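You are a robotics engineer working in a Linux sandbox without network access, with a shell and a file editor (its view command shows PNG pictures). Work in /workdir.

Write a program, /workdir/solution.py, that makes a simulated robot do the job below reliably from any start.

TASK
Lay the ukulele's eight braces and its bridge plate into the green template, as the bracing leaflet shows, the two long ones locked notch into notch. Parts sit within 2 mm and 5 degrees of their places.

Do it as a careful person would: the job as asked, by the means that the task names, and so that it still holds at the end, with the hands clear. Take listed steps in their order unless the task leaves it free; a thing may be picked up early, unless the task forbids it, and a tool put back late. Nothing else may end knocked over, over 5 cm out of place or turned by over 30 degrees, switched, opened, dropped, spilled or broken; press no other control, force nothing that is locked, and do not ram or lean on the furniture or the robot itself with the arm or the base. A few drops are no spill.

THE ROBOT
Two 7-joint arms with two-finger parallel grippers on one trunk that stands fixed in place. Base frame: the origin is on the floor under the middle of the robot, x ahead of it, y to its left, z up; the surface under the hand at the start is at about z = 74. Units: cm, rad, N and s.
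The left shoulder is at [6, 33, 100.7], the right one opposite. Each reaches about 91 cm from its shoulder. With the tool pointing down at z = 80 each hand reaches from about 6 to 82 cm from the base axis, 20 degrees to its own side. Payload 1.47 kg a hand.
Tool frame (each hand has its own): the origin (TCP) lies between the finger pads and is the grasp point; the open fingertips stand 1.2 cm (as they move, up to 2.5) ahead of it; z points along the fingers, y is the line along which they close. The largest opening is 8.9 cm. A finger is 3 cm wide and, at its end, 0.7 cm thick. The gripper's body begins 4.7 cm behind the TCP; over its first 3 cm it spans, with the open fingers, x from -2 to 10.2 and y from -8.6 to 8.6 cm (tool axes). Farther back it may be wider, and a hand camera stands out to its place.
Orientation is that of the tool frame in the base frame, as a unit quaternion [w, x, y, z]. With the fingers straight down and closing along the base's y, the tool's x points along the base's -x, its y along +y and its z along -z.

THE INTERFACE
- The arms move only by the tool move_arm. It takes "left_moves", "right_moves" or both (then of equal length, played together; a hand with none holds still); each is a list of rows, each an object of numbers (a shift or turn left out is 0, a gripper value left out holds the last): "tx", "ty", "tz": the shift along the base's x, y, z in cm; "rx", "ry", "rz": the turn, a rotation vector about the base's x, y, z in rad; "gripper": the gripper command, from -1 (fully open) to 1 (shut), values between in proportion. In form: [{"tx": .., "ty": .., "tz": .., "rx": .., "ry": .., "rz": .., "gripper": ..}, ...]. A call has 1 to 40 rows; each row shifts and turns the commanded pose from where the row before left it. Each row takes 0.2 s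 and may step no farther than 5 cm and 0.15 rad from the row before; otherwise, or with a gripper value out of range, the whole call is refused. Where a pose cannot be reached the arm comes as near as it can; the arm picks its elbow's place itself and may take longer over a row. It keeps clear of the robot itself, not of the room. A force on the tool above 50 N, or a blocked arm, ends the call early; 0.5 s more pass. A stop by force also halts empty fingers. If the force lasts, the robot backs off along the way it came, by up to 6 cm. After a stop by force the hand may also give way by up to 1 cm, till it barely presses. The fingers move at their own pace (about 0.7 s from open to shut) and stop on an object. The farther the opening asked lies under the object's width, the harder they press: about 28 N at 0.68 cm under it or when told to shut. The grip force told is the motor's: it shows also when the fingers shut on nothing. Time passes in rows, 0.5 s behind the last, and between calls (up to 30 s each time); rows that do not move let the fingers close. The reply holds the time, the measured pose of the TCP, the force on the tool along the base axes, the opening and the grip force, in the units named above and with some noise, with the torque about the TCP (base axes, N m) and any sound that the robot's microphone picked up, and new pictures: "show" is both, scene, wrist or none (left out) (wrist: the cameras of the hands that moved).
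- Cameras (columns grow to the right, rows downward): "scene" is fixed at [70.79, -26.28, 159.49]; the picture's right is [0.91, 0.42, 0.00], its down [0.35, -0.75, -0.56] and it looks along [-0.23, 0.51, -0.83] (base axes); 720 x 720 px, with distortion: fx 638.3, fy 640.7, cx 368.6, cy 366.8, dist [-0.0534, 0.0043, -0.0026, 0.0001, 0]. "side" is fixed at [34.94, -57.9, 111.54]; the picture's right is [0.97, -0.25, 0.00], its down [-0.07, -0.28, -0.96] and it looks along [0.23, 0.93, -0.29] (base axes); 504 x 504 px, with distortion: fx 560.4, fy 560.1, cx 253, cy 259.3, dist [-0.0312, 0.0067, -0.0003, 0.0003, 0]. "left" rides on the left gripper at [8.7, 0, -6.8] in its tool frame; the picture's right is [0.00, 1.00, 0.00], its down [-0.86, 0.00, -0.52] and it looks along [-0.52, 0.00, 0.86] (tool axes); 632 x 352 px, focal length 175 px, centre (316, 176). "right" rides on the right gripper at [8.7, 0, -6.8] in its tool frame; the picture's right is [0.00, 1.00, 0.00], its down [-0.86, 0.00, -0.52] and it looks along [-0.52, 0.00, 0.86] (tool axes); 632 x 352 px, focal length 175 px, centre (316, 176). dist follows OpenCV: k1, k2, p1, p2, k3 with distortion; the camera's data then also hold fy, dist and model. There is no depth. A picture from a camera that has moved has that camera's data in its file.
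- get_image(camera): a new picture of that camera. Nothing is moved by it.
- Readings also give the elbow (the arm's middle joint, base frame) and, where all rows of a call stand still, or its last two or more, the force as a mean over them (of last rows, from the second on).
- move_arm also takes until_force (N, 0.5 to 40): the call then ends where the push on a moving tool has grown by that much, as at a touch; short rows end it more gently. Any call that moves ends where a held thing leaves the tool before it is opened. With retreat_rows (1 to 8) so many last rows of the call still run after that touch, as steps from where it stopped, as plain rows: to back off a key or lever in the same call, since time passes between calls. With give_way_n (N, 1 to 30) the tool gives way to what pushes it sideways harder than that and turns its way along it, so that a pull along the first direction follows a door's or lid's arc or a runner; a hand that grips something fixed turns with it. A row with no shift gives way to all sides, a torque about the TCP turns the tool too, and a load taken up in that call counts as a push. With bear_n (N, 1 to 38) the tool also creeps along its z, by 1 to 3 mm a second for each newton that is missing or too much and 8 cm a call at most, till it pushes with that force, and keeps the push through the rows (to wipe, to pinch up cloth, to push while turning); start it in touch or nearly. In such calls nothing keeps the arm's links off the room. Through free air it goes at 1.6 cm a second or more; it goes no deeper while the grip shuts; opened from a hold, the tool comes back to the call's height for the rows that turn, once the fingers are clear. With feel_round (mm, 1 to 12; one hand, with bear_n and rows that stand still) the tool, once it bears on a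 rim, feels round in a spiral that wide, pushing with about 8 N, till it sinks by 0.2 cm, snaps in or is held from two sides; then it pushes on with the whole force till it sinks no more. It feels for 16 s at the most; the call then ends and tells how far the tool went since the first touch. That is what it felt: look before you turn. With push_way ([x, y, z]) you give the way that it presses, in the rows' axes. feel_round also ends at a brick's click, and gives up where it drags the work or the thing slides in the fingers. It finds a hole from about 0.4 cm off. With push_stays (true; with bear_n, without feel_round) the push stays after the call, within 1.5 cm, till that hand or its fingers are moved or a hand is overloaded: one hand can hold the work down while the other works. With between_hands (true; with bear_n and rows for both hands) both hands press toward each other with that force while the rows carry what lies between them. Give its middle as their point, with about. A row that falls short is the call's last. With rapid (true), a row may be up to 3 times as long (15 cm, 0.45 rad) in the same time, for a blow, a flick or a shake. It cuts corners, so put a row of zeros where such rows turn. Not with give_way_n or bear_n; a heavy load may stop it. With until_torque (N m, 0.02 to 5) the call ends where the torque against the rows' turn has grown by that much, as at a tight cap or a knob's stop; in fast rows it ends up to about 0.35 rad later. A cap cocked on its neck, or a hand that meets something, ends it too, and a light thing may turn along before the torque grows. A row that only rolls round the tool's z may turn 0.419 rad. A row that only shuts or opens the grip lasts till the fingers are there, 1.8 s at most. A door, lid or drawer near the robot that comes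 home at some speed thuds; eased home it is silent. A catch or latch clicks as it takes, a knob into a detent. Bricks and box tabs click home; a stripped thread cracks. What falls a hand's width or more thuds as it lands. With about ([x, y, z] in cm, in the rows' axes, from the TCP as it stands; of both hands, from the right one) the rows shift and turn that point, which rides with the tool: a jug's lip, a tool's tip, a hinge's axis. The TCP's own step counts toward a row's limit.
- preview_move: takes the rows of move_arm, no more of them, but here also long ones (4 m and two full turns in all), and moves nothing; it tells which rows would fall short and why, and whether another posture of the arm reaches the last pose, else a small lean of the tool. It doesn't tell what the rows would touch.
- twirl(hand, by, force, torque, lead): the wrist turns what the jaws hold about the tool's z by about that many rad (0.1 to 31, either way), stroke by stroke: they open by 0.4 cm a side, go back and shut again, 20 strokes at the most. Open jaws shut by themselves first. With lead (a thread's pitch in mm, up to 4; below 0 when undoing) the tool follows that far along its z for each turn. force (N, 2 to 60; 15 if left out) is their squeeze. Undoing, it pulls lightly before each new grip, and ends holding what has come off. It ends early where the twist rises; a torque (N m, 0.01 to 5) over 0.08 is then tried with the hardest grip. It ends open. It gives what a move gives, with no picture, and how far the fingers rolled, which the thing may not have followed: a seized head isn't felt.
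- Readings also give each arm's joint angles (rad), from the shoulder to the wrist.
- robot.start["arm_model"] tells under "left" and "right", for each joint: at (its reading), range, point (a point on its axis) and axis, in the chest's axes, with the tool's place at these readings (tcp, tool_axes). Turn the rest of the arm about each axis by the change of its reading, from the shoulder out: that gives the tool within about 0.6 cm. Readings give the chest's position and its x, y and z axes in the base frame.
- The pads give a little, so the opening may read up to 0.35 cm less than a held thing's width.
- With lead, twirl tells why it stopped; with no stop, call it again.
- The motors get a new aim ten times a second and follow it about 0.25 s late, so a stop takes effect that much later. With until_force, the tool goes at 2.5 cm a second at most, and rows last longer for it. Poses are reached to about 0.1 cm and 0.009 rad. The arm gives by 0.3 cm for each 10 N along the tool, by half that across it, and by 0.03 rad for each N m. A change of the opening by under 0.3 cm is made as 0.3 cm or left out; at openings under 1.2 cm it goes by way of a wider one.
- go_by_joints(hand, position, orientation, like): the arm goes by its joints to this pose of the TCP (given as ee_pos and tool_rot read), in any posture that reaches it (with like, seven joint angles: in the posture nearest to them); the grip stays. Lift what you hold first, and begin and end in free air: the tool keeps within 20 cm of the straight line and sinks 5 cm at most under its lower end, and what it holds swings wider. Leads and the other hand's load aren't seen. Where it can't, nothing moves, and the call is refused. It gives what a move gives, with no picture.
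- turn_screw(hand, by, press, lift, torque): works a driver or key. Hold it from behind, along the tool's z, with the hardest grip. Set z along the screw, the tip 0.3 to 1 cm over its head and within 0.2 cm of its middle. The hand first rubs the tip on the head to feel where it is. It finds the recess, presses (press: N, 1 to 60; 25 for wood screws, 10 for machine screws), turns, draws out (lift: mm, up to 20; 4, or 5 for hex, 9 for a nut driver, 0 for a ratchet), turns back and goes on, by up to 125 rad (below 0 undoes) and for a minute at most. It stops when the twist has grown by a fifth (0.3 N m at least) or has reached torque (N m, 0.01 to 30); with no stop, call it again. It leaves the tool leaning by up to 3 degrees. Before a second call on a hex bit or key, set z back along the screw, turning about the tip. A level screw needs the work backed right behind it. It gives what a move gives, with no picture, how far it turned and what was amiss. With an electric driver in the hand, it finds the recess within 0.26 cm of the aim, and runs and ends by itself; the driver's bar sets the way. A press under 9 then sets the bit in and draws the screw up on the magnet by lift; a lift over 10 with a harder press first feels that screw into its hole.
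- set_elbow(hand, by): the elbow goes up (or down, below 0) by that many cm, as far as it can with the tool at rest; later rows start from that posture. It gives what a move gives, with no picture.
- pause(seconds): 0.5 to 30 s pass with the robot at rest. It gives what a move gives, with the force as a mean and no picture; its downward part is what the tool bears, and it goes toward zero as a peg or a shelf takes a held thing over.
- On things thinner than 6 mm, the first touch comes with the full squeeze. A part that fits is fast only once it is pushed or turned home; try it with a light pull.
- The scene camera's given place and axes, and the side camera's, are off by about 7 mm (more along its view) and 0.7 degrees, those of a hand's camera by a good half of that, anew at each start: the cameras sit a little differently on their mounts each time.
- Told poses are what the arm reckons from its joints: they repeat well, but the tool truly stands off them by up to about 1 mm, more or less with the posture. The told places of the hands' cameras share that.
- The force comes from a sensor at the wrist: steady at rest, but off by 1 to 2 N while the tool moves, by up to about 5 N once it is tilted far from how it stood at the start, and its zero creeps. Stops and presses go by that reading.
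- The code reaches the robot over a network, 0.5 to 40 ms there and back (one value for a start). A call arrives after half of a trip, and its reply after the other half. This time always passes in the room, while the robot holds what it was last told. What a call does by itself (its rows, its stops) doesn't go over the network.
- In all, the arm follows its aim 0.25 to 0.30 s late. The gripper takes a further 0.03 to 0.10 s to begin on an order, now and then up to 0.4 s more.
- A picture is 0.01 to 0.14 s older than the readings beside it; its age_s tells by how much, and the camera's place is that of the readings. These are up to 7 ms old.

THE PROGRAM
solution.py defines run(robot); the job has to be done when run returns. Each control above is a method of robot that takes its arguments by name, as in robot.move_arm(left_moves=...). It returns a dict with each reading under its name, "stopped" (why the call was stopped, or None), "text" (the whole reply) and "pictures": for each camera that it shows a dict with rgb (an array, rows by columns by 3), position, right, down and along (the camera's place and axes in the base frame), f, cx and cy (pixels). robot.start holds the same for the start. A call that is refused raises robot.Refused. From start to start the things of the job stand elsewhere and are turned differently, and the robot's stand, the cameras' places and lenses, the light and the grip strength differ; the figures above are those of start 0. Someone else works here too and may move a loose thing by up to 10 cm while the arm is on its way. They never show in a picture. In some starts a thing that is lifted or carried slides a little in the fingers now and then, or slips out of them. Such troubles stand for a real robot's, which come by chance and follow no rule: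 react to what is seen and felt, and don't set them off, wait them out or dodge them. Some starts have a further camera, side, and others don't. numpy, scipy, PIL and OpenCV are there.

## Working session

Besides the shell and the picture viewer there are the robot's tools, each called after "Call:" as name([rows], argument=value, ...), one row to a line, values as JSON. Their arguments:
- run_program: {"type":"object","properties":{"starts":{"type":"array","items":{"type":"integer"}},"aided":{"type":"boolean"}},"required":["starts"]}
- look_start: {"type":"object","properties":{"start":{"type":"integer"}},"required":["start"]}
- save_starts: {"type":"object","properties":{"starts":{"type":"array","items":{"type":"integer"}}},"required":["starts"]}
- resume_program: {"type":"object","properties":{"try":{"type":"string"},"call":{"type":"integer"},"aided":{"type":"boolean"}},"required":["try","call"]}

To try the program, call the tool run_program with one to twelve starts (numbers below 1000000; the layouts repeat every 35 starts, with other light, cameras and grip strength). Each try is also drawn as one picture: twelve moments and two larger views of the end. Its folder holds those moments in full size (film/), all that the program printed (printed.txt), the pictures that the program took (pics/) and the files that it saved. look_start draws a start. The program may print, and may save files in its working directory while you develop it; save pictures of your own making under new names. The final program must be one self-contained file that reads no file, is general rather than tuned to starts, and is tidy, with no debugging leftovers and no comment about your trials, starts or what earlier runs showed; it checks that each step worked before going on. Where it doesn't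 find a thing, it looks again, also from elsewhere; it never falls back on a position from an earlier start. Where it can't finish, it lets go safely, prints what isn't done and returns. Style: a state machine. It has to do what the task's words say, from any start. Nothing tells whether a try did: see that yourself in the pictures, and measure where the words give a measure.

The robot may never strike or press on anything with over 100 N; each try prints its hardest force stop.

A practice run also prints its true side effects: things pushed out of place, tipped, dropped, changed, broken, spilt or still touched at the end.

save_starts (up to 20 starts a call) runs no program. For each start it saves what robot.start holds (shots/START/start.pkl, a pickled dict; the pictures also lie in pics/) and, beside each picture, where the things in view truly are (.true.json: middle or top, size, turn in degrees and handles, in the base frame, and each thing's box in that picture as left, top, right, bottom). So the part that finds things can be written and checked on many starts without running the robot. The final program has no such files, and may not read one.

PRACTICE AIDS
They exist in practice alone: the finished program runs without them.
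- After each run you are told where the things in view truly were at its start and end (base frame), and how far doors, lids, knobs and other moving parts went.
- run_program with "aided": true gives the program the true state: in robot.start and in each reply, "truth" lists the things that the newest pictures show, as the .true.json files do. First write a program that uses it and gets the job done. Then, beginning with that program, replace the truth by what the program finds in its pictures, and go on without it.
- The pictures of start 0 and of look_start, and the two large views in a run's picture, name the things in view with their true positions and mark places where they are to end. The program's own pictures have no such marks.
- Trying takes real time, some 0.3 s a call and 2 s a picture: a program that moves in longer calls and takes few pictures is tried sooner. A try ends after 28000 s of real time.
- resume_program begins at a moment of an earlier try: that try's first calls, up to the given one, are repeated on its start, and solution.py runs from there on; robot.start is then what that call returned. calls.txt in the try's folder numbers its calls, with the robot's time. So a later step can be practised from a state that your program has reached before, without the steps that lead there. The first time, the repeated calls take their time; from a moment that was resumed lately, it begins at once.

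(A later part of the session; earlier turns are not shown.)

```bash
cd /workdir && sed -n 420,645p src/h_job.py; cat src/dev_log.py
```

```text
        """Puts the part down on the open table, to be taken afresh."""
        self.count("put the " + self.slot.kind.name + " down", 12)
        arm, part, things = self.arm, self.part, self.others() + self.blocked
        there = parking_place(self.room, arm, self.slot, things, self.laid.values())
        if there is None:
            raise GiveUp("no room to put the " + part.kind.name + " down")
        p, yaw, tilt = pose_of(there.frame.then(arm.held.frame.inverse()))
        p[2] = max(p[2], self.room.table - (finger_points(arm.opening) @ attitude(yaw, tilt)[2]).min())
        if not self.reach((p + 2.0 * UP, yaw, tilt)):
            self.blocked.append(there)
            return self.set_aside
        if arm.move((p + 0.9 * UP,), step=0.5, until_force=5):
            arm.feel(-1.8 * UP, force=3)
        print("aside", (arm.p - p).round(2), end=" ")  # dev
        high = arm.p[2] - p[2]
        if high > 0.35 + 0.5 * part.stray:       # something lies there, or the part has slid down in the fingers
            self.blocked.append(there)
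            arm.shift(2.0 * UP)
            if abs(high - before) > 0.2:
                return partial(self.set_aside, high)
            arm.feel(-2.5 * UP, force=3)
        part.kind, part.frame = there.kind, there.frame
        arm.let_go(0.6)
        arm.back_off(LOOK_FROM)
        if part.stray:
            return self.lost
        return self.next_slot if self.doubtful else self.find_part

    def hand_over(self):
        """Stands a toppled brace up: each hand leans by half the quarter turn, and it goes from one to the other."""
        giver = self.arm
        along = giver.held.frame.into(np.zeros(3))[0]
        offered, grasp, held = meeting(self.room, giver.held.kind, giver.hand, along)
        if not self.reach(pose_of(offered.then(giver.held.frame.inverse()))):
            return self.set_aside
        taker = self.arm = self.left if grasp.hand == "left" else self.right
        self.grasp = grasp = replace(grasp, p=grasp.p + giver.frame.then(giver.held.frame).origin - offered.origin)
        met = self.reach((grasp.backed_off(8.0), grasp.yaw, grasp.tilt), opening=grasp.opening) and abs(self.descend(0, 0)) < 0.25
        if met:
            taker.set_opening(0.0)
            met = abs(taker.opening - held.kind.width + 0.1) < 0.3
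        print("MET", met, taker.opening, taker.force, taker.reply["text"][:150])  # dev
        if met:
            giver.let_go(0.5)
            taker.held, self.part.kind, self.part.notch_known = held, held.kind, False
        else:
            taker.set_opening(grasp.opening)
        self.arm, busy = (giver, taker) if met else (taker, giver)
        self.arm.back_off(9.0)
        self.use(busy.hand)
        return self.set_aside

    # ---- states: laying it

    def align(self):
        """Carries the part over its slot."""
        arm, seat = self.arm, self.seat
        self.count("lay the " + self.slot.kind.name, 8)
        way = seating(self.room, self.part, self.grasp, self.slot, self.laid.values())
        if way is None:
            return self.set_aside
        if way.axes[:, 0] @ seat.axes[:, 0] < 0:
            arm.held = arm.held.half_turned()
        over = seat.nudged([0, 0, CARRY_OVER_TEMPLATE + SLOT_DEPTH, 0, 0, 0])
        if not self.reach(pose_of(over.then(arm.held.frame.inverse())), rest=1):
            return self.set_aside
        return {PLATE: self.lay_plate, UPPER: self.lock}.get(self.slot.kind, self.insert)

    def in_slot(self):
        """Where the held part is, from its seat."""
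        return self.seat.into(self.arm.frame.then(self.arm.held.frame).origin)

    def touch_down(self, x, y, roll, pitch):
        """Lowers the held part, off its seat by x and y and at that lean, till it touches."""
        arm = self.arm
        height = 0.9 + pitch * self.slot.kind.length / 2
        start = self.seat.nudged([x, y, height + 0.3, -roll, pitch, 0])
        arm.move(pose_of(start.then(arm.held.frame.inverse())), step=1.5)
        lag = self.in_slot() - self.seat.into(start.origin)
        arm.shift(-self.seat.axes @ lag * [1, 1, 0] - 0.3 * UP)
        arm.feel(-(height + 0.3) * UP)
        self.report("A")  # dev

    def rock(self, pitch, shift, **options):
        """Brings the part to that pitch with no roll, turning it about its leading end."""
        arm = self.arm
        nose = arm.held.frame.nudged([self.slot.kind.length / 2, 0, 0, 0, 0, 0])
        now = Frame(arm.aim, attitude(arm.yaw, arm.tilt)).then(nose)
        lean = turn_of(now.axes.T @ self.seat.axes @ turn([0.0, pitch, 0.0]))
        frames = [Frame(now.origin + t * self.seat.axes @ shift, now.axes @ turn(t * lean)) for t in (1 / 3, 2 / 3, 1)]
        arm.move(*[pose_of(frame.then(nose.inverse())) for frame in frames], step=0.1, rest=2, **options)
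        self.report("R")  # dev

    def insert(self):
        """Sets one lower corner into the slot, slides to the slot's side and end, and lays the part down."""
        arm, kind, side, (x, y, _) = self.arm, self.slot.kind, self.slot.side, self.seat.axes.T
        roll, pitch = min(0.2, 0.15 / kind.width), min(0.1, 0.45 / kind.length)
        self.touch_down(-0.6, -0.2 * side, roll * side, pitch)
        if not arm.slide(0.8 * side * y, 0.25, force=6, **bearing(3)):
            return self.withdraw
        self.report("B")  # dev
        self.rock(pitch, [0.0, -0.04 * side, 0.0], **bearing(4))
        if not arm.slide((1.1 if kind is FINGER else 1.5) * x, 0.65, force=6, **bearing(3)):
            return self.withdraw
        self.report("D")  # dev
        self.rock(0.0, [-0.04, 0.0, 0.0], **bearing(7))
        return self.release if self.in_slot()[2] < 0.2 else self.withdraw

    def lock(self):
        """Finds the slot's end with the brace's tip, high over the lower one, and swings it down into the notch."""
        arm, (x, y, _) = self.arm, self.seat.axes.T
        self.touch_down(-0.6, -0.2, 0.2, 0.165)
        arm.shift(-0.15 * UP)
        if not arm.slide(0.7 * y, 0.3):
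            return self.withdraw
        self.report("B")  # dev
        self.rock(0.165, [0.0, -0.04, -0.12])
        if not arm.slide(1.5 * x, 0.65, force=3):
            return self.withdraw
        self.report("D")  # dev
        self.rock(0.08, [0.04, 0.0, 0.0])
        self.rock(0.035, [0.0, 0.0, 0.0], **bearing(3))
        for aside in (0.15, 0.15, -0.45, -0.15):                 # till notch meets notch
            if self.in_slot()[2] > 0.52:
                arm.shift(aside * y, step=0.05, rest=1, **bearing(3))
                self.report("W")  # dev
        if self.in_slot()[2] > 0.52:
            return self.withdraw
        self.rock(0.0, [0.0, 0.0, 0.0], **bearing(3))
        self.rock(0.0, [-0.04, 0.0, 0.0], **bearing(7))
        return self.release if self.in_slot()[2] < 0.2 else self.withdraw

    def lay_plate(self):
        """Lets the plate tip into its slot from behind, and pushes it home with one finger."""
        arm, short = self.arm, 0.55
        self.touch_down(0.0, -short, 0.0, 0.0)
        tips, arm.held = arm.p[2] - tip_ahead(arm.opening) - self.template.origin[2], None
        arm.move((at(arm.aim, arm.p[2] + 0.1 - np.clip(tips, 0.0, 0.1)),), opening=PLATE.width + 2 * RELEASE_GAP, rest=3)
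        arm.feel((RELEASE_GAP + short + 0.3) * self.seat.axes[:, 1], force=4, step=0.1)
        return self.release

    def withdraw(self):
        """The part has not gone in: lifts it out to take it afresh."""
        self.arm.resync()
        self.arm.shift(2.5 * UP, step=0.3)
        self.doubt_near(Part(self.slot.kind, self.seat))
        return self.set_aside

    def release(self):
        if self.arm.held:
            self.arm.let_go(RELEASE_GAP)
        self.arm.shift(LOOK_FROM * UP, step=2.0)
        self.loose.remove(self.part)
        return self.press

    def press(self):
        """Feels the part's top, which is at its height only if the part lies on the slot's floor."""
        arm, kind, seat = self.use("left"), self.slot.kind, self.seat
        along = {LOWER: 1.5, UPPER: NOTCH_AT}.get(kind, 0.0)
        spot = seat.out(np.array([along, -0.3 * (kind is PLATE), kind.height + tip_ahead(0.0)]))
        touch = min((Grasp("left", spot, seat.yaw + flip, (0.0, 0.0), 0.0) for flip in (0.0, np.pi)),
                    key=lambda one: abs(wound("left", spot, one.yaw) - arm.yaw) + 9 * (not one.reachable()))
        self.reach((spot + 2.2 * UP, touch.yaw, touch.tilt), opening=0.0, rest=2)
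        if arm.move((spot + 0.7 * UP,), step=0.5, until_force=5):
            arm.feel(-1.3 * UP, force=3)
        high = arm.p[2] - spot[2]
        print("PRESS %.2f" % high)  # dev
        arm.shift(LOOK_FROM * UP)
        if abs(high) < 0.15:
            self.laid[self.slot] = Part(kind, seat)
            return self.next_slot
        if kind is LOWER and SLOTS[1] in self.laid:          # the upper one has to come out first
            self.doubtful.append(self.slot)
            self.slot, high = SLOTS[1], 0.0
        self.laid.pop(self.slot, None)
        self.part = Part(self.slot.kind, self.seat.nudged([0, 0, high, 0, 0, 0]), stray=True)
        self.loose.append(self.part)
        self.doubt_near(self.part)
        return self.choose_grasp if 0 <= high < 0.6 else self.lost

    def inspect(self):
        """Looks whether each part still lies in its slot; those in doubt are felt again."""
        self.use("left")
        views = self.survey(INSPECTION)
        for slot in reversed(SLOTS):
            part = self.laid[slot]
            masks = [view.without([other for other in self.laid.values() if other is not part]).clear for view in views]
            fit = fit_part(views, part, np.array([0.3, 0.3, 0.1, 0.01, 0.01, 0.03]), (4, 2, 2), masks)
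            off = part.frame.relative(fit.frame)
            print("INSPECT", part.kind.name[:5], round(fit.score, 2), off.origin.round(2), round(np.degrees(off.yaw), 1))  # dev
            if fit.score < (0.45 if part.kind is PLATE else 0.75) or np.abs(off.origin[:2]).max() > 0.35:
                self.doubtful += [slot] * (not self.attempts[slot, "inspect"])
                self.attempts[slot, "inspect"] += 1
        return self.next_slot if self.doubtful else None

    def report(self, tag):  # dev
        print(tag, *["%.2f" % v for v in self.in_slot()], "F%.0f,%.0f,%.0f" % tuple(self.seat.axes.T @ self.arm.force), end=" | ")  # dev

    def finish(self):
        """Puts down what is still held, and takes the hands out of the way."""
        arm = self.arm
        if arm.held:
            width, arm.held = arm.held.kind.width, None
            arm.feel((self.room.table - arm.p[2]) * UP, force=4, step=0.3)
            arm.set_opening(width + 1.0)
            arm.back_off(LOOK_FROM)
        if self.room:
            self.reach(self.parking_pose(arm))


def run(robot):
    job = Job(robot)
    state = job.get_ready
    while state:
        try:
            state = state()
        except Slipped:
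            state = job.dropped
        except (GiveUp, robot.Refused) as reason:
            print(f"Not done: {reason}. Not laid:", ", ".join(slot.kind.name for slot in SLOTS if slot not in job.laid))
            state = None
    job.finish()


# ---- development only
import pickle as _pk, time as _time, io as _io, builtins as _bi
_out = _io.StringIO()
def print(*a, **k):
    _bi.print(*a, **k, file=_out)
    if a and str(a[0]).startswith('Not done'): _bi.print(*a)
_FIX = [LOWER, UPPER, NECK, TRANSVERSE, PLATE, LONG_TONE, SHORT_TONE, FINGER, REST] + list(SLOTS)
_FIX += [postures(k)[-1] for k in _FIX[:8]]
def _dump(job):
    class P(_pk.Pickler):
        def persistent_id(s, o):
            if o is job.robot: return 'robot'
            if isinstance(o, dict) and 'pictures' in o: return 'reply'
            if isinstance(o, (Kind, Slot)): return next(i for i, f in enumerate(_FIX) if f is o)
            if isinstance(o, type) and o.__name__ in globals() and o.__module__ == __name__: return 'c' + o.__name__
    b = _io.BytesIO(); P(b).dump(job.__dict__); return b.getvalue()
def _undump(data, robot):
    class U(_pk.Unpickler):
        def persistent_load(s, i):
            return robot if i == 'robot' else robot.start if i == 'reply' else _FIX[i] if isinstance(i, int) else globals()[i[1:]]
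    return U(_io.BytesIO(data)).load()
class _Proxy:
    def __init__(s, r):
        s.r = r; s.start = r.start; s.Refused = r.Refused; s.log = [('start', {}, dict(r.start), '')]; s.tag = ''; s.job = None; s.snap = {}; s.states = []
    def __getattr__(s, n):
        f = getattr(s.r, n)
        def g(**k):
            t0 = _time.time()
            try:
                o = f(**k); o['real'] = _time.time() - t0
            except s.Refused as e:
                print('REFUSED', s.tag, n, str(e)[:150]); raise
            s.log.append((n, k, dict(o), s.tag)); s.snap[len(s.log) - 1] = _snap(s.job)
            if o.get('stopped') and (('until_force' not in k and 'bear_n' not in k) or 'left the tool' in o['stopped']): print('STOP', len(s.log) - 1, s.tag, o['stopped'][:110])
            return o
        return g
def _fr(f): return None if f is None else (f.origin.copy(), f.axes.copy())
def _pt(p): return None if p is None else (p.kind.name + ' lying' * bool(p.kind.toppled), _fr(p.frame))
def _snap(j):
    return dict(cam={a.hand: (a.camera_error, a.white_balance) for a in (j.left, j.right)}, template=_fr(j.template),
                room=j.room and (j.room.wall, _fr(j.room.leaflet)), part=_pt(j.part), held=_pt(j.arm.held),
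                seat=_fr(j.seat if j.slot else None), rest=_pt(j.rest), slot=SLOTS.index(j.slot) if j.slot else None,
                loose=[_pt(p) for p in j.loose], laid={SLOTS.index(k): _pt(p) for k, p in j.laid.items()})
_RESUME = None
_init = Job.__init__
def _init2(self, robot):
    robot.job = self; _init(self, robot)
    if _RESUME:
        import base64
        name, data = _RESUME; d = _undump(base64.b64decode(data), robot); self.__dict__.update(d)
        self.left.read(robot.start); self.right.read(robot.start); self.get_ready = getattr(self, name)
Job.__init__ = _init2
def _cmp(what, job, frame):
    k = job.part.kind; c = frame.out(UP * k.height / 2); T = [t for t in job.arm.reply.get('truth', []) if t['name'] == k.name]
    if T:
        t = min(T, key=lambda t: np.linalg.norm(c - t['centre']))
        print(what, k.name[:8], *['%.1f' % v for v in (t['centre'] - c) @ frame.axes], 'yaw%.0f' % np.degrees(wrap(rad(t['yaw']) - frame.yaw, np.pi / 2)), 'tilt', t['tilt'], end='; ' if what == 'SEEN' else '\n')
_QUIET = 'get_ready measure_room measure_template measure_right_camera next_slot find_part find_notch choose_grasp approach take align insert lock lay_plate release press inspect finish'.split()
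def _tagged(name, f):
    def g(self, *a):
        self.robot.tag = name
        self.robot.states.append((len(self.robot.log) - 1, name, _dump(self)))
        if name not in _QUIET: print('\n>', len(self.robot.log) - 1, name, self.part and self.part.kind.name[:10], end=' ')
        r = f(self, *a)
        if name == 'align' and r != self.set_aside and 0: _cmp('HELD', self, self.arm.frame.then(self.arm.held.frame))
        if name == 'approach' and r in (self.take, self.drag): _cmp('SEEN', self, self.part.frame)
        if name == 'lost':
            for t in self.arm.reply.get('truth', []):
                if t['name'] == self.slot.kind.name: print('TRUE', t['centre'], t['yaw'], t['tilt'], end=' ')
            for q in self.loose:
                if by_outline(q.kind) is by_outline(self.slot.kind): print('FOUND', 'stray' * q.stray, 'lying' * bool(q.kind.toppled), q.middle.round(1), round(np.degrees(q.frame.yaw)), round(np.degrees(np.arccos(min(1, q.frame.axes[2, 2])))), round(q.certainty(1), 2), end=' ')
            print()
        return r
    return g
for _n in _QUIET + 'search lost missed drag dropped set_aside hand_over withdraw'.split():
    setattr(Job, _n, _tagged(_n, getattr(Job, _n)))
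_run = run
def run(robot):
    p = _Proxy(robot)
    try:
        _run(p)
    finally:
        open('dev.txt', 'w').write(_out.getvalue())
        _pk.dump(p.log, open('log.pkl', 'wb')); _pk.dump(p.snap, open('snap.pkl', 'wb')); _pk.dump(p.states, open('states.pkl', 'wb'))
```

```bash
cd /workdir && cat src/f_room.py src/g_plan.py
```

```text
# ---------------------------------------------------------------- the room

LEAFLET = (12.4, 21.0, 26.5)   # how far its top leans back, half its width, its height


def find_leaflet(views, template, z):
    """The middle of the leaflet's foot, by the contrast along its white border; None if unseen."""
    back, half, height = LEAFLET
    rise = np.array([back, 0.0, height]) / np.hypot(back, height)
    border = [(np.array([0.0, y, 0.0]), rise, np.array([-1.0, 0, 0])) for y in np.linspace(1 - half, half - 1, 8)]
    for side, s in product((np.array([0.0, -1, 0]), np.array([0.0, 1, 0])), np.linspace(0.7, 12.0, 8)):
        border.append((s * rise + half * side, -side, side))
    whites = [np.log(view.rgb.min(-1) + 6) for view in views]
    colourful = [np.log(view.rgb.max(-1) + 6) - white for view, white in zip(views, whites)]

    def search(feet, yaws, gap):
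        marks = np.vstack([[p + gap * inward, p + gap * outward, p + 1.2 * outward] for p, inward, outward in border])
        places, best = feet.points.reshape(-1, 1, 3), (0.05, None)
        for yaw in yaws:
            total = weight = 0.0
            for view, white, colour in zip(views, whites, colourful):
                pixels = view.project(places + marks @ about_z(yaw).T)
                shape = (len(places), len(border), 3)
                seen = view.sees(pixels).reshape(shape).all(-1)
                grey = sample(colour, pixels).reshape(shape).max(-1) < 0.2
                values = sample(white, pixels).reshape(shape)
                total = total + np.clip(values[..., 0] - values[..., 1:].max(-1), -0.3, 0.3) * seen * grey
                weight = weight + seen
            foot, right, left = (total / np.maximum(weight, 1)).reshape(-1, 3, 8).mean(2).T
            score = (foot + right + left + np.minimum(right, left)) / 4
            if score.max() > best[0]:
                best = (score.max(), Frame(places[score.argmax(), 0], about_z(yaw)))
        return best[1]

    x, y, _ = template.origin
    rough = search(Plan(x + 12, x + 22, y - 20, y + 15, z, 0.4), rad(np.arange(-4, 4.1, 2)), 0.5)
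    if rough is None:
        return None
    x, y, _ = rough.origin
    return search(Plan(x - 1, x + 1, y - 1, y + 1, z, 0.1), rough.yaw + rad(np.arange(-2, 2.1, 0.5)), 0.2) or rough


def find_wall(view, template, z):
    """The y at which the grey table ends at the wall; None if the view does not show it."""
    x, y, _ = template.origin
    plan = Plan(x - 25, x + 25, y + 20, y + 50, z, 0.25)
    colours, seen = plan.paint([view])
    rows = np.flatnonzero(seen.mean(1) > 0.7)
    warm = np.array([np.percentile(sum(hues(colours[row][seen[row]])), 20) for row in rows])
    steps = [np.median(warm[i:i + 12]) + warm[i] - np.median(warm[i - 12:i]) - warm[i - 1]
             for i in range(12, len(warm) - 5)]
    if not steps or max(steps) < 0.1:
        return None
    return float(plan.place([0, rows[12 + int(np.argmax(steps))]])[1])


@dataclass
class Room:
    """The fixed things round the job."""
    template: Frame
    wall: float                # y of the table's edge at the wall on the left
    leaflet: Frame
    shunned: tuple = ()        # grasps that did not work
    sunk: float = 0.0          # how far fingertips that feel their way may be planned below the board's top

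    @property
    def table(self):
        return self.template.origin[2] - TEMPLATE_OVER_TABLE

    def table_mask(self, view, and_board=False):
        """1 where a view shows the table, and not the hand, the leaflet, the walls or the board."""
        u0, u1, v0, v1, radius = BOARD
        ring = np.array([unit(a) for a in rad(np.arange(0, 360, 15) + 0.01)])
        ring = ring * (radius + 0.1) + np.where(ring > 0, [u1 - radius, v1 - radius], [u0 + radius, v0 + radius])
        board = np.vstack([flat(ring, z - TEMPLATE_OVER_TABLE) for z in (0.0, BOARD_OVER_TABLE)])
        back, half, height = LEAFLET
        leaflet = np.array([(x, y, z) for x, z in ((-0.3, 0), (back, height + 0.5), (back + 8, 0))
                            for y in (-half - 0.4, half + 0.4)])
        table = np.array([(x, y, self.table) for x in (22.0, 96.0) for y in (self.wall - 90, self.wall - 0.2)])
        hidden = view.covered(self.leaflet.out(leaflet))
        if not and_board:
            hidden |= view.covered(self.template.out(board))
        return view.clear * view.covered(table) * (1 - hidden)

    def clearance(self, points, things):
        """The least distance of the points from the board, the wall, the leaflet and the things."""
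        beside, over = outside_board(self.template, points), points[..., 2] - self.table + self.sunk
        x, y, z = np.moveaxis(self.leaflet.into(points), -1, 0)
        back, half, height = LEAFLET
        face = (z * back - x * height) / np.hypot(back, height)
        gaps = [np.maximum(beside, over - BOARD_OVER_TABLE),
                np.maximum(beside + 0.6, over - TEMPLATE_OVER_TABLE),
                self.wall + 0.35 - points[..., 1],
                np.maximum(np.maximum(face, np.abs(y) - half), z - height) - 0.4]
        return float(min(gap.min() for gap in gaps + [thing.distance(points) for thing in things]))



# ---------------------------------------------------------------- choosing grasps

LOOK_FROM = 4.5                # how far back along its fingers the hand looks before it grasps
RELEASE_GAP = 0.35
CARRY_OVER_TEMPLATE = 2.8
HANDS_APART = 3.8              # along a brace that goes from hand to hand
HUB = {"left": (-10.0, 0.0, 0.0), "right": (-12.0, -28.0, 0.0)}      # open air, in the template frame


def block(xs, ys, zs):
    return np.array(list(product(xs, ys, zs)), float)


def finger_points(opening):
    """The fingertips, in the tool frame."""
    tip, half = tip_ahead(opening), opening / 2
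    return block(np.linspace(-1.5, 1.5, 7), (-half - 0.7, -half, half, half + 0.7), (tip, tip - 0.6))


@lru_cache(None)
def hand_points(opening):
    """The surface of the hand with its camera, in the tool frame."""
    tip, half = tip_ahead(opening), opening / 2
    across, widest = np.linspace(-1.5, 1.5, 5), 5.1 + 0.8 * half
    pieces = [finger_points(opening)]
    for y, z in ((half + 1.3, tip - 1.2), (half + 1.3, tip - 2.4), (half + 1.7, tip - 3.8),
                 ((half + 1.7 + widest) / 2, tip - 5.0), (widest, tip - 6.2), (widest, tip - 7.5)):
        pieces.append(block(across, (-y, y), (z,)))
    pieces.append(block((-2.2, 2.2), (-5.3, 0, 5.3), (-4.7, -8.0)))
    pieces.append(block((-5.7,), (-2.5, 2.5), (-7.5, -13.0)))
    pieces.append(block((7.0, 10.6), (-2.3, 2.3), (-5.0, -9.0)))
    pieces += [flat(np.array([5.6 * unit(a) for a in rad(np.arange(0, 360, 30))]), z) for z in (-13.0, -19.0, -26.0)]
    return np.vstack(pieces)


@dataclass
class Grasp:
    hand: str
    p: np.ndarray
    yaw: float
    tilt: tuple
    opening: float
    by_ends: bool = False
    direct: bool = False       # whether the part can go from it straight into its slot, or into the other hand
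    drag: np.ndarray = None    # for shut fingers on the part's top: how far they draw it along

    @property
    def frame(self):
        return Frame(self.p, attitude(self.yaw, self.tilt))

    @property
    def pose(self):
        return self.p, self.yaw, self.tilt

    def lookout(self, room, part):
        """A pose short of the grasp, with the camera as nearly over the part's end as there is room for."""
        ahead = self.frame.axes[:, 0] * [1, 1, 0]
        ahead /= np.linalg.norm(ahead)
        p = self.backed_off(LOOK_FROM)
        short = (self.frame.axes @ CAMERA_ON_TOOL + p) @ ahead + 0.5 - (part.points() @ ahead).max()
        for share in (1.0, 0.6, 0.3):
            there = replace(self, p=p - share * max(short, 0.0) * ahead)
            if in_reach(self.hand, *there.pose) and there.clearance(room, []) > min(1.0, self.clearance(room, [])):
                return there
        return replace(self, p=p)

    def backed_off(self, by):
        return self.p - by * self.frame.axes[:, 2]

    def reachable(self):
        return all(in_reach(self.hand, self.backed_off(by), self.yaw, self.tilt) for by in (0.0, LOOK_FROM))

    def clearance(self, room, things):
        for other in room.shunned:
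            if other.hand == self.hand and np.linalg.norm(other.p - self.p) < 1.6 and abs(wrap(other.yaw - self.yaw)) < 0.8:
                return -9.0
        return room.clearance(self.frame.out(hand_points(round(self.opening, 1))), things)

    def carried(self, source, target):
        """The same hold on a part that has gone from one level frame to another."""
        return replace(self, p=target.out(source.into(self.p)), yaw=self.yaw + target.yaw - source.yaw)


def plumb_grasp(part, hand, flip, along, gap, aside=0.0, higher=0.0):
    """Straight down across the part, with a gap on either side."""
    opening = part.kind.width + 2 * gap
    p = part.frame.out(np.array([along, aside, part.kind.grip_height + higher])) + tip_ahead(opening) * UP
    return Grasp(hand, p, part.frame.yaw + flip * np.pi, (0.0, 0.0), opening)


def leaning_grasp(part, hand, yaw, tilt, along, gap, lowest):
    """The fingers round the part at a lean, their lowest corner that high over its underside.

    None where too little of the part comes between them."""
    axes, points, opening = attitude(yaw, tilt), part.points(), part.kind.width + 2 * gap
    floor = part.frame.out(np.array([along, 0.0, 0.0]))[2]
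    shares = np.linspace(0, 1, 6)[:, None, None]
    points = (points + shares * (part.frame.out(edges_of(part.kind)[0] * [1, 1, 0]) - points)).reshape(-1, 3)
    corner = np.array([-np.clip(4 * axes[2, 0], -1.2, 1.2), 0.0, tip_ahead(opening)])
    p = part.frame.out(np.array([along, 0.0, 0.3])) - axes @ corner
    for _ in range(3):
        p[2] = floor + lowest - (finger_points(opening) @ axes[2]).min()
        q = (points - p) @ axes
        q = q[(np.abs(q[:, 0]) < 1.6) & (q[:, 2] < tip_ahead(opening) + 0.1)]
        if len(q) < 4:
            return None
        opening = max(np.ptp(q[:, 1]), part.kind.width) + 2 * gap
        p = p + axes[:, 1] * (q[:, 1].max() + q[:, 1].min()) / 2
    p[2] = floor + lowest - (finger_points(opening) @ axes[2]).min()
    q = (points - p) @ axes
    deep = q[(np.abs(q[:, 0]) < 1.4) & (q[:, 2] < tip_ahead(opening) - min(0.3, part.kind.height / 2))]
    sides = part.frame.into(deep @ axes.T + p)[:, 1]
    if len(deep) < 4 or np.ptp(sides) < 0.9 * part.kind.width:
        return None
    return Grasp(hand, p, yaw, tilt, float(opening))


def places_along(kind):
    """Where along a part it may be held, the best first."""
    limit = 0.3 if kind is PLATE or kind.standing is FINGER else kind.length / 2 - kind.scallop + 0.3 + (kind is NECK)
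    places = [s for s in np.arange(-7.0, 7.1, 0.5) if abs(s) <= limit]
    return sorted((s for s in places if not (kind.notch and abs(s - NOTCH_AT) < 1.0)), key=abs)


def seat_of(room, slot):
    return room.template.then(Frame.level((slot.u, slot.v), -SLOT_DEPTH, slot.angle))


def seating(room, part, grasp, slot, laid):
    """The level frame in which the left hand, holding the part so, can lay it into the slot."""
    seat, best = seat_of(room, slot), None
    for frame in [seat] + [seat.half_turned()] * (not part.kind.handed):
        there = grasp.carried(part.frame, frame)
        points = there.frame.out(hand_points(round(part.kind.width + 2 * RELEASE_GAP, 1)))
        twist = abs(wrap(there.yaw - heading("left", there.p) - WRIST_MIDDLE))
        if there.reachable() and all(other.distance(points).min() > 0.3 for other in laid):
            best = min(best or (np.inf, None), (twist, frame), key=lambda entry: entry[0])


def direct_grasp(room, part, slot, things, laid):
    """A plumb grasp by the left hand that also suits the slot; for a toppled brace, one that suits the other hand."""
    if part.kind.toppled:
        along = 1.35 if part.kind.toppled is FINGER else HANDS_APART / 2
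        grasps = [plumb_grasp(part, hand, flip, side * along, 0.6) for hand, flip in (("right", 1), ("left", 0))
                  for side in (1, -1)]
        return next((replace(grasp, direct=True) for grasp in grasps
                     if grasp.reachable() and grasp.clearance(room, things) > 0.35), None)
    spare = max(0.0, part.kind.height - part.kind.grip_height - 0.55)
    options = []
    for (gap, need, cost), along, flip in product(((0.6, 0.35, 0), (0.4, 0.25, 3), (0.27, 0.14, 6)),
                                                  places_along(part.kind), (0, 1)):
        for aside, higher in ((0, 0), (0, spare), (0.1, spare), (-0.1, spare)):
            options.append((cost + abs(along) + 3 * higher + 10 * abs(aside), gap, need, along, flip, aside, higher))
    for _, gap, need, along, flip, aside, higher in sorted(options):
        grasp = plumb_grasp(part, "left", flip, along, gap, aside, higher)
        if grasp.reachable() and grasp.clearance(room, things) > need and seating(room, part, grasp, slot, laid):
            return replace(grasp, direct=True)
    return None


def end_grasp(room, part, things):
    """A short brace taken by its two ends, for which the fingers need room on one side of it only."""
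    if part.kind.standing is not FINGER:
        return None
    options = []
    for pitch, turned, reach, gap in product(range(-48, 49, 8), range(-18, 19, 6), np.arange(0.3, 2.8, 0.3), (0.6, 0.35)):
        skew = FINGER.length / 2 * np.sin(rad(abs(turned)))
        if 0.25 + skew < reach < 2.8 - skew and (reach + skew) * np.tan(rad(abs(pitch))) < 0.29:
            cost = abs(pitch) + abs(turned) + 10 * abs(reach - 1.5) - 40 * gap
            options.append((cost, rad(pitch), rad(turned), reach, gap))
    for (_, pitch, turned, reach, gap), hand, flip in product(sorted(options), ("right", "left"), (1, -1)):
        yaw, opening = part.frame.yaw + flip * np.pi / 2 + turned, FINGER.length + 2 * gap
        axes, side = attitude(yaw, (0.0, pitch)), -1.0 if pitch > 0 else 1.0
        corner = part.frame.origin + side * reach * attitude(yaw)[:, 0]          # the fingertips' lowest
        p = corner - axes @ [side * 1.5, 0.0, tip_ahead(opening)]
        grasp = Grasp(hand, p, yaw, (0.0, pitch), opening, by_ends=True)
        if grasp.reachable() and grasp.clearance(room, things) > 0.25:
            return grasp
    return None


def any_grasp(room, part, things, gap, need, limit):
    """The least leaning grasp, by either hand, that will do to move the part somewhere better."""
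    leans = [(np.abs(lean) @ [1.0, 0.4, 0.7], *lean)
             for lean in product(range(-30, 31, 5), range(-48, 49, 8), range(-30, 31, 10))]
    lows = (0.0,) if part.kind is PLATE else (0.15, 0.45)
    for _, roll, pitch, turned in sorted(lean for lean in leans if lean[0] <= limit):
        for hand, flip in product(("right", "left"), (0, 1)):
            yaw, tilt = part.frame.yaw + flip * np.pi + rad(turned), (rad(roll), rad(pitch))
            axes = attitude(yaw, tilt)
            for along in (along for along in places_along(part.kind) if along % 1 == 0):
                rough = Grasp(hand, part.frame.out(np.array([along, 0.0, 0.8])) - 2.5 * axes[:, 2], yaw, tilt, 1.2)
                if not in_reach(hand, rough.p, yaw, tilt, 1.5) or rough.clearance(room, []) < need - 0.9:
                    continue
                for lowest in lows:
                    grasp = leaning_grasp(part, hand, yaw, tilt, along, gap, lowest)
                    if grasp and grasp.reachable() and grasp.clearance(room, things) > need:
                        return grasp
    return None


def stray_grasp(room, part, things):
    """The plumb grasp with the most room for the fingers, of a part that lies on the board or on other things."""
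    room, kind, options = replace(room, sunk=1.2), part.kind, []
    limit = max(kind.length / 2 - 1.5, 1.5)
    for gap, along, depth, hand, flip in product((0.7, 0.4), np.linspace(-limit, limit, 9), (0.9, 0.5), SHOULDER, (0, 1)):
        higher = max(kind.top(max(abs(along) - 1.0, 0.0)) - depth, 0.0) - kind.grip_height
        grasp = plumb_grasp(part, hand, flip, along, gap, higher=higher)
        if grasp.reachable() and grasp.clearance(room, []) > 0.1:
            twist = abs(wrap(grasp.yaw - heading(hand, grasp.p) - WRIST_MIDDLE))
            cost = 0.4 * abs(along) / limit - 0.5 * depth - gap + 0.02 * twist + 0.1 * (hand == "right")
            options.append((cost - 2 * min(grasp.clearance(room, things), 0.4), grasp))
    return min(options, key=lambda option: option[0], default=(0.0, None))[1]


def touches(room, part, things):
    """Ways to press the shut fingers on the part's top, the steadiest first."""
    kind, options = part.kind, []
    leans = {(roll * size, pitch * size) for roll, pitch in product((-1, 0, 1), repeat=2) for size in (10, 20, 30, 40)}
    end = max(kind.length / 2 - kind.scallop - 0.5 * (kind is not NECK), 0.0) // 0.5 * 0.5
    top = part.points()[edges_of(kind)[0][:, 2] > kind.height - 0.15]
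    asides = np.arange(-0.3, 0.31, 0.3) if kind.width < 1 else np.arange(-0.9, 0.91, 0.3)
    for (roll, pitch), turned, along, aside in product(sorted(leans), range(0, 360, 30), {0.0, -end, end}, asides):
        yaw, tilt = part.frame.yaw + rad(turned), (rad(roll), rad(pitch))
        axes = attitude(yaw, tilt)
        face = part.frame.out(np.array([along, aside, kind.height]))
        tips = finger_points(0.0) @ axes.T + face - tip_ahead(0.0) * axes[:, 2]
        lowest = part.frame.into(tips[tips[:, 2] < tips[:, 2].min() + 0.01].mean(0))
        q = (top - face) @ axes
        under = q[(np.abs(q[:, 0]) < 1.5) & (np.abs(q[:, 1]) < 0.7), 2]
        on_edge = abs(lowest[1]) < kind.width / 2 and kind.top(lowest[0]) == kind.height
        if not len(under) and not on_edge:
            continue
        rise = kind.height - lowest[2] if on_edge else under.min() / axes[2, 2]
        if lowest[2] + rise < 0.3:
            continue
        p = face + rise * UP - tip_ahead(0.0) * axes[:, 2]
        slope = np.degrees(np.arcsin(abs(axes[:, 2] @ part.frame.axes[:, 1])))
        risk = max(0.45 - kind.width / 2 + abs(lowest[1]), 0.0) * (slope > 5) if on_edge else 0.05 * max(slope - 20, 0)
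        hands = [touch for touch in (Grasp(hand, p, yaw, tilt, 0.0) for hand in ("left", "right")) if touch.reachable()]
        clearance = hands[0].clearance(room, things) if hands else 0.0
        cost = abs(roll) + abs(pitch) + 0.3 * abs(wrap(turned, 180)) + 20 * abs(aside) + 8 * abs(along) + 150 * risk
        options += [(cost - 80 * min(clearance, 0.6), touch) for touch in hands if clearance > 0.15]
    return [touch for _, touch in sorted(options, key=lambda option: option[0])]


def elbow_room(room, part, things):
    """How clear of all else the best of a few grasps of the part is, less something for a lean or a long reach."""
    best = -np.inf
    places = [along for along in places_along(part.kind) if along % 2 == 0]
    for (roll, pitch), flip, along in product(((0, 0), (15, 0), (-15, 0), (0, 30), (0, -30)), (0, 1), places):
        most = 0.9 - 0.02 * abs(roll) - 0.01 * abs(pitch)
        if most <= best:
            break
        yaw, tilt = part.frame.yaw + flip * np.pi, (rad(roll), rad(pitch))
        p = part.frame.out(np.array([along, 0.0, 0.5 + 0.025 * abs(pitch)])) - 2.5 * attitude(yaw, tilt)[:, 2]
        clearance = min(Grasp("left", p, yaw, tilt, part.kind.width + 1.0).clearance(room, things), most)
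        if clearance > best:
            best = max(best, clearance - 1.0 * (not any(in_reach(hand, p, yaw, tilt) for hand in SHOULDER)))
    return best


def any_drag(room, part, things):
    """A touch on the part's top that draws it along the table to where there is more room to grasp it."""
    points = part.points()
    gap = min(room.clearance(points, things), 0.4) - 0.05
    now, shifts = elbow_room(room, part, things), []
    for angle in rad(np.arange(0, 360, 10)):
        if abs(np.sin(angle)) * part.kind.height > 0.9 * part.kind.width:        # it would roll over
            continue
        for distance in range(1, 15):
            shift = flat(distance * unit(part.frame.yaw + angle))
            if room.clearance(points + shift, things) < gap:
                break
            if distance > 4 and distance % 2:
                continue
            gain = elbow_room(room, Part(part.kind, Frame(part.frame.origin + shift, part.frame.axes)), things) - now
            if gain > 0.2:
                shifts.append((0.04 * distance - gain - (now + gain > 0.35), tuple(shift)))
    options = touches(room, part, things)[:150] if shifts else []
    for (_, shift), touch in product(sorted(shifts)[:40], options):
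        way = (replace(touch, p=touch.p + share * np.array(shift)) for share in (1.0, 0.75, 0.5, 0.25))
        if all(step.reachable() and step.clearance(room, things) > 0.15 for step in way):
            return replace(touch, drag=np.array(shift))
    return None


def meeting(room, lying, hand, along):
    """Where a toppled brace is held out to the other hand: its frame, and that hand's grasp and hold on it."""
    right, kind = hand == "right", lying.toppled
    place = room.template.out(np.array([-19.0, -25.0, 3.5]))
    offered = Frame(at((place[0], 0.0), place[2]), about_z(0.0 if right else np.pi) @ turn([np.pi / 4, 0.0, 0.0]))
    standing = offered.nudged([0.0, -kind.height / 2, kind.width / 2, -np.pi / 2, 0.0, 0.0])
    opening = kind.width + 1.2
    tool = Frame(np.array([along - np.sign(along) * HANDS_APART, 0.0, 0.15 + tip_ahead(kind.width)]), attitude(np.pi * right))
    return offered, Grasp("left" if right else "right", *pose_of(standing.then(tool)), opening), Part(kind, tool.inverse())


def clear_route(room, arm, goal):
    """Poses by which the hand and its load get to the goal pose, clear of the room on the way."""
    points = hand_points(round(arm.opening, 1))
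    if arm.held:
        points = np.vstack([points, arm.held.points()[::5]])
    start = arm.pose
    goal = (goal[0], wound(arm.hand, goal[0], goal[1]), np.array(goal[2], float))
    lowest = min((points @ attitude(*pose[1:])[2]).min() for pose in (start, goal))
    height = max(goal[0][2], room.template.origin[2] + CARRY_OVER_TEMPLATE + (not arm.held) - lowest)
    start = (at(start[0], max(start[0][2], height)), *start[1:])
    end = (at(goal[0], height), *goal[1:])
    hub = at(room.template.out(np.array(HUB[arm.hand])), height)
    routes = [[end], [(start[0], *end[1:]), end], [(end[0], *start[1:]), end],
              [(hub, *start[1:]), (hub, *end[1:]), end]]

    def clearance(route):
        least = np.inf
        for a, b in zip([start] + route, route):
            for t in np.linspace(0, 1, 2 + int(np.linalg.norm(b[0] - a[0]) / 2 + abs(b[1] - a[1]) / 0.1)):
                p, yaw, tilt = between(a, b, t)
                least = min(least, room.clearance(p + points @ attitude(yaw, tilt).T, []),
                            9 if in_reach(arm.hand, p, yaw, tilt, 0.7) else -0.2)
        return least

    enough = min(1.5, clearance([start]), room.clearance(end[0] + points @ attitude(*end[1:]).T, [])) - 0.1
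    return [start] + max(routes, key=lambda route: min(clearance(route), enough)) + [goal]


def parking_place(room, arm, slot, things, laid):
    """Where on the open table the hand can put its part down, best for a direct grasp."""
    kind, now = arm.held.kind, arm.frame.then(arm.held.frame)
    spots = [room.template.out(np.array([u, v, -TEMPLATE_OVER_TABLE]))
             for u in np.arange(-29.0, -3.0, 3.0) for v in np.arange(-35.0, 22.0, 3.0)]
    options = [(np.linalg.norm(spot - now.origin) + 6 * abs(angle), tuple(spot), angle)
               for spot in spots for angle in rad(np.arange(-180, 180, 30))]
    free = None
    for _, spot, angle in sorted(options):
        there = Part(kind, Frame.level(spot, room.table, now.yaw + angle))
        grasp = Grasp(arm.hand, *pose_of(there.frame.then(arm.held.frame.inverse())), arm.opening + 1.5)
        if grasp.reachable() and room.clearance(there.points(), things) > 2.5 and grasp.clearance(room, things) > 1.5:
            free = free or there
            if in_reach("left", there.middle + 3 * UP, np.pi, slack=-3.0) and direct_grasp(room, there, slot, things, laid):
                return there
    return free
```

```bash
cd /workdir && cat src/d_view.py
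```

```text
# ---------------------------------------------------------------- pictures

def sample(image, pixels):
    pixels = np.asarray(pixels, np.float32)
    return cv2.remap(image, pixels[..., 0], pixels[..., 1], cv2.INTER_LINEAR, borderMode=cv2.BORDER_CONSTANT)


class View:
    """A picture of a hand's camera, with the pose that it was taken from."""

    def __init__(self, arm):
        picture = arm.reply["pictures"][arm.hand]
        self.arm = arm
        self.raw = np.asarray(picture["rgb"])
        self.f = picture["f"]
        self.centre = np.array([picture["cx"], picture["cy"]]) - 0.5
        u, _, vt = np.linalg.svd(np.stack([picture["right"], picture["down"], picture["along"]], 1))
        self.told = Frame(np.array(picture["position"], float), u @ vt)
        self.tool = arm.frame
        self.clear = self.past_fingers(arm.opening)

    @property
    def camera(self):
        return self.told.nudged(self.arm.camera_error)

    @property
    def rgb(self):
        gains = self.arm.white_balance
        return np.minimum(self.raw.astype(np.float32) * gains, 255 * gains.min())

    def project(self, points, camera=None):
        q = (camera or self.camera).into(points)
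        return self.f * q[..., :2] / np.maximum(q[..., 2:], 0.05) + self.centre

    def past_fingers(self, opening):
        """1 where the hand itself is not in the way."""
        clear = np.ones(self.raw.shape[:2], np.uint8)
        tip, half = tip_ahead(opening), opening / 2
        pieces = ([(1.6, half, tip), (1.6, half + 0.8, tip), (1.7, half, tip - 4.5), (1.7, half + 1.0, tip - 4.5)],
                  [(1.7, half, tip - 1.1), (1.7, half + 1.5, tip - 1.1), (2.1, half, tip - 4.5), (2.1, half + 2, tip - 4.2)],
                  [(2.1, half + 2.0, tip - 3.6), (2.1, half, tip - 3.6), (2.1, 0.5, -4.7), (2.1, 5.6 + 0.4 * half, -4.7)])
        for side in (-1, 1):
            for piece in pieces:
                points = np.array([(x * sign, y * side, z) for x, y, z in piece for sign in (-1, 1)])
                hull = cv2.convexHull(self.project(self.tool.out(points)).round().astype(np.int32))
                cv2.fillConvexPoly(clear, hull, 0)
        clear[305:] = 0
        clear[[0, -1]] = clear[:, [0, -1]] = 0
        return cv2.erode(clear, np.ones((5, 5), np.uint8)).astype(np.float32)

    def covered(self, points):
        """1 where the convex body with these corners covers the picture."""
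        q = self.camera.into(points)
        near, far = q[q[:, 2] < 1.0], q[q[:, 2] >= 1.0]
        cuts = [a + (far - a) * ((1.0 - a[2]) / (far[:, 2:] - a[2])) for a in near]
        mask = np.zeros(self.clear.shape, np.uint8)
        if len(far):
            pixels = self.project(self.camera.out(np.vstack([far, *cuts])))
            cv2.fillConvexPoly(mask, cv2.convexHull(pixels.round().astype(np.int32)), 1)
        return mask

    def without(self, parts):
        """The same view, less what these parts hide."""
        view = copy(self)
        for part in parts:
            view.clear = view.clear * (1 - cv2.dilate(self.covered(part.points()), np.ones((7, 7), np.uint8)))
        return view

    def sees(self, pixels):
        return sample(self.clear, pixels) > 0.99


class Plan:
    """A grid on a level plane, onto which views are laid."""

    def __init__(self, x0, x1, y0, y1, z, cell):
        self.corner, self.cell = np.array([x0, y0]), cell
        self.points = flat(np.stack(np.meshgrid(np.arange(x0, x1, cell), np.arange(y0, y1, cell)), -1), z)

    def place(self, pixels):
        return self.corner + np.asarray(pixels) * self.cell

    def paint(self, views):
        """Colours from the nearest view that sees each cell, and where any does."""
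        colours = np.zeros(self.points.shape, np.float32)
        nearest = np.full(self.points.shape[:2], np.inf)
        for view in views:
            pixels = view.project(self.points)
            way = self.points - view.camera.origin
            cost = np.linalg.norm(way, axis=-1) + np.linalg.norm(way[..., :2], axis=-1)
            better = view.sees(pixels) & (cost < nearest)
            colours[better] = sample(view.rgb, pixels)[better]
            nearest[better] = cost[better]
        return colours, np.isfinite(nearest)


def hues(rgb):
    """Red over green and green over blue, as logarithms: both 0 on the grey table."""
    r, g, b = np.moveaxis(np.log(rgb + 6.0), -1, 0)
    return r - g, g - b


def edge_steps(image, pixels, normals, reach):
    """Where along each normal the image falls most steeply, and by how much."""
    t = np.arange(-reach - 1, reach + 1.01, 0.25)
    along = normals[:, ::-1] * [-1, 1]
    lines = pixels[:, None] + t[None, :, None] * normals[:, None]
    profile = sum(sample(image, lines + s * along[:, None]) for s in (-0.7, 0, 0.7)) / 3
    fall, t = profile[:, :-4] - profile[:, 4:], t[2:-2]
    best = np.argmax(fall[:, 2:-2], 1) + 2
    steepest = fall[np.arange(len(pixels)), best]
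    weight = np.clip(fall - 0.4 * steepest[:, None], 0, None) * (np.abs(t - t[best][:, None]) <= 1.5)
    return (weight * t).sum(1) / (weight.sum(1) + 1e-9), steepest


def picture_normals(view, points, normals, tangents):
    """Pixels of edge points, the edges' normals in the picture, and pixels per cm along these."""
    pixels = view.project(points)
    along = view.project(points + 0.01 * tangents) - pixels
    across = (view.project(points + 0.01 * normals) - pixels) / 0.01
    n = along[:, ::-1] * [1, -1] / (np.linalg.norm(along, axis=1)[:, None] + 1e-12)
    scale = np.sum(n * across, 1)
    return pixels, n * np.where(scale < 0, -1, 1)[:, None], np.abs(scale)


def solve(residuals, x, spread, tolerance, rounds=3):
    """Robust least squares, with each unknown held near 0 by its spread."""
    for _ in range(rounds):
        r = residuals(x)
        jacobian = np.stack([(residuals(x + 1e-5 * e) - r) / 1e-5 for e in np.eye(len(x))], 1)
        weight = 1 / (tolerance ** 2 + r ** 2)
        x = x - np.linalg.solve(jacobian.T @ (jacobian * weight[:, None]) + np.diag(spread ** -2.0),
                                jacobian.T @ (weight * r) + x / spread ** 2)
    return x


# ---------------------------------------------------------------- finding the template

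def find_template(view, z, yaws=rad(np.arange(-180, 180, 2.0))):
    """Rough pose of the template, by the pattern of its slots; None if it is not in the view."""
    plan = Plan(20, 100, -30, 70, z, 0.25)
    colours, seen = plan.paint([view])
    green = (np.clip(-hues(colours)[0], -0.4, 0.7) * seen).astype(np.float32)
    best = (0.15, None)
    for yaw in yaws:
        slots = np.zeros((145, 145), np.uint8)
        for slot in SLOTS:
            corners = slot.corners() @ about_z(yaw)[:2, :2].T / plan.cell + 72
            cv2.fillConvexPoly(slots, (corners * 16).round().astype(np.int32), 1, shift=4)
        around = cv2.dilate(slots, np.ones((5, 5), np.uint8)) - slots
        pattern = (around / around.sum() - slots / slots.sum()).astype(np.float32)
        _, score, _, where = cv2.minMaxLoc(cv2.matchTemplate(green, pattern, cv2.TM_CCORR))
        if score > best[0]:
            best = (score, Frame.level(plan.place(np.add(where, 72)), z, yaw))
    return best[1]


def slot_edges(view, template, slots, reach):
    """The edges of the slots' pale floors in a view: template points, pixels found, normals."""
    points, normals, spans = [], [], []
    for slot in slots:
        corners = slot.corners()
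        p, n = rim(corners, 0.2, 0.15)
        alone = np.all([outside(other.corners(), p) > 0.45 for other in SLOTS if other is not slot], 0)
        points.append(p[alone])
        normals.append(n[alone])
        spans.append(np.ptp(corners @ n[alone].T, axis=0))
    p, n, span = flat(np.vstack(points)), flat(np.vstack(normals)), np.concatenate(spans)
    way = p - template.into(view.camera.origin)
    slope = np.sum(way * n, 1) / -way[:, 2]
    p[slope > 0, 2] = -0.33                      # on a far side the floor ends at the wall's foot
    pixels, m, scale = picture_normals(view, template.out(p), n @ template.axes.T, np.cross(UP, n) @ template.axes.T)
    offset, step = edge_steps(view.rgb[..., 0], pixels, m, reach)
    found = view.sees(pixels[None])[0] & (step > 8) & ((span - 0.33 * np.abs(slope)) * scale > 2.5)
    found &= np.linalg.norm(way[:, :2], axis=1) < -1.6 * way[:, 2]
    return p[found], (pixels + offset[:, None] * m)[found], m[found]


def fit_template(view, template, slots, spread, reaches):
    """The template as it appears in one view, and the edge points that agree with it."""
    x = np.zeros(7)
    for reach in reaches:
        p, q, m = slot_edges(view, template.nudged(x[:6]), slots, reach)

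        def residuals(x):
            return np.sum((view.project(template.nudged(x[:6]).out(p)) - q) * m, 1) + x[6]

        x = solve(residuals, x, np.r_[spread, 0.3], reach / 4)
    good = np.abs(residuals(x)) < 0.7
    return template.nudged(x[:6]), (p[good], q[good], m[good])


def calibrate(views, template, spread):
    """Fits one camera's mounting and the template's pose to the views; None if they disagree."""
    arm, edges = views[0].arm, []
    for view in views:
        rough = find_template(view, template.origin[2], template.yaw + rad(np.arange(-4, 4.1)))
        if rough is not None:
            found = fit_template(view, rough, SLOTS, [0.3, 0.3, 0.5, 0.02, 0.02, 0.02], (3, 3, 2, 2, 1.5))[1]
            if len(found[0]) > 150:
                edges.append((view, *found))
    if 2 * len(edges) < len(views):
        return None

    def residuals(x):
        frame = template.nudged(x[6:12])
        return np.concatenate([np.sum((view.project(frame.out(p), view.told.nudged(x[:6])) - q) * m, 1)
                               for view, p, q, m in edges]) + x[12]

    x = np.zeros(13)
    for tolerance in (5.0, 1.0):
        x = solve(residuals, x, np.r_[[0.5] * 3, [0.012] * 3, spread, 0.3], tolerance)
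    if np.median(np.abs(residuals(x))) > 0.7:
        return None
    arm.camera_error = x[:6]
    return template.nudged(x[6:12])
```

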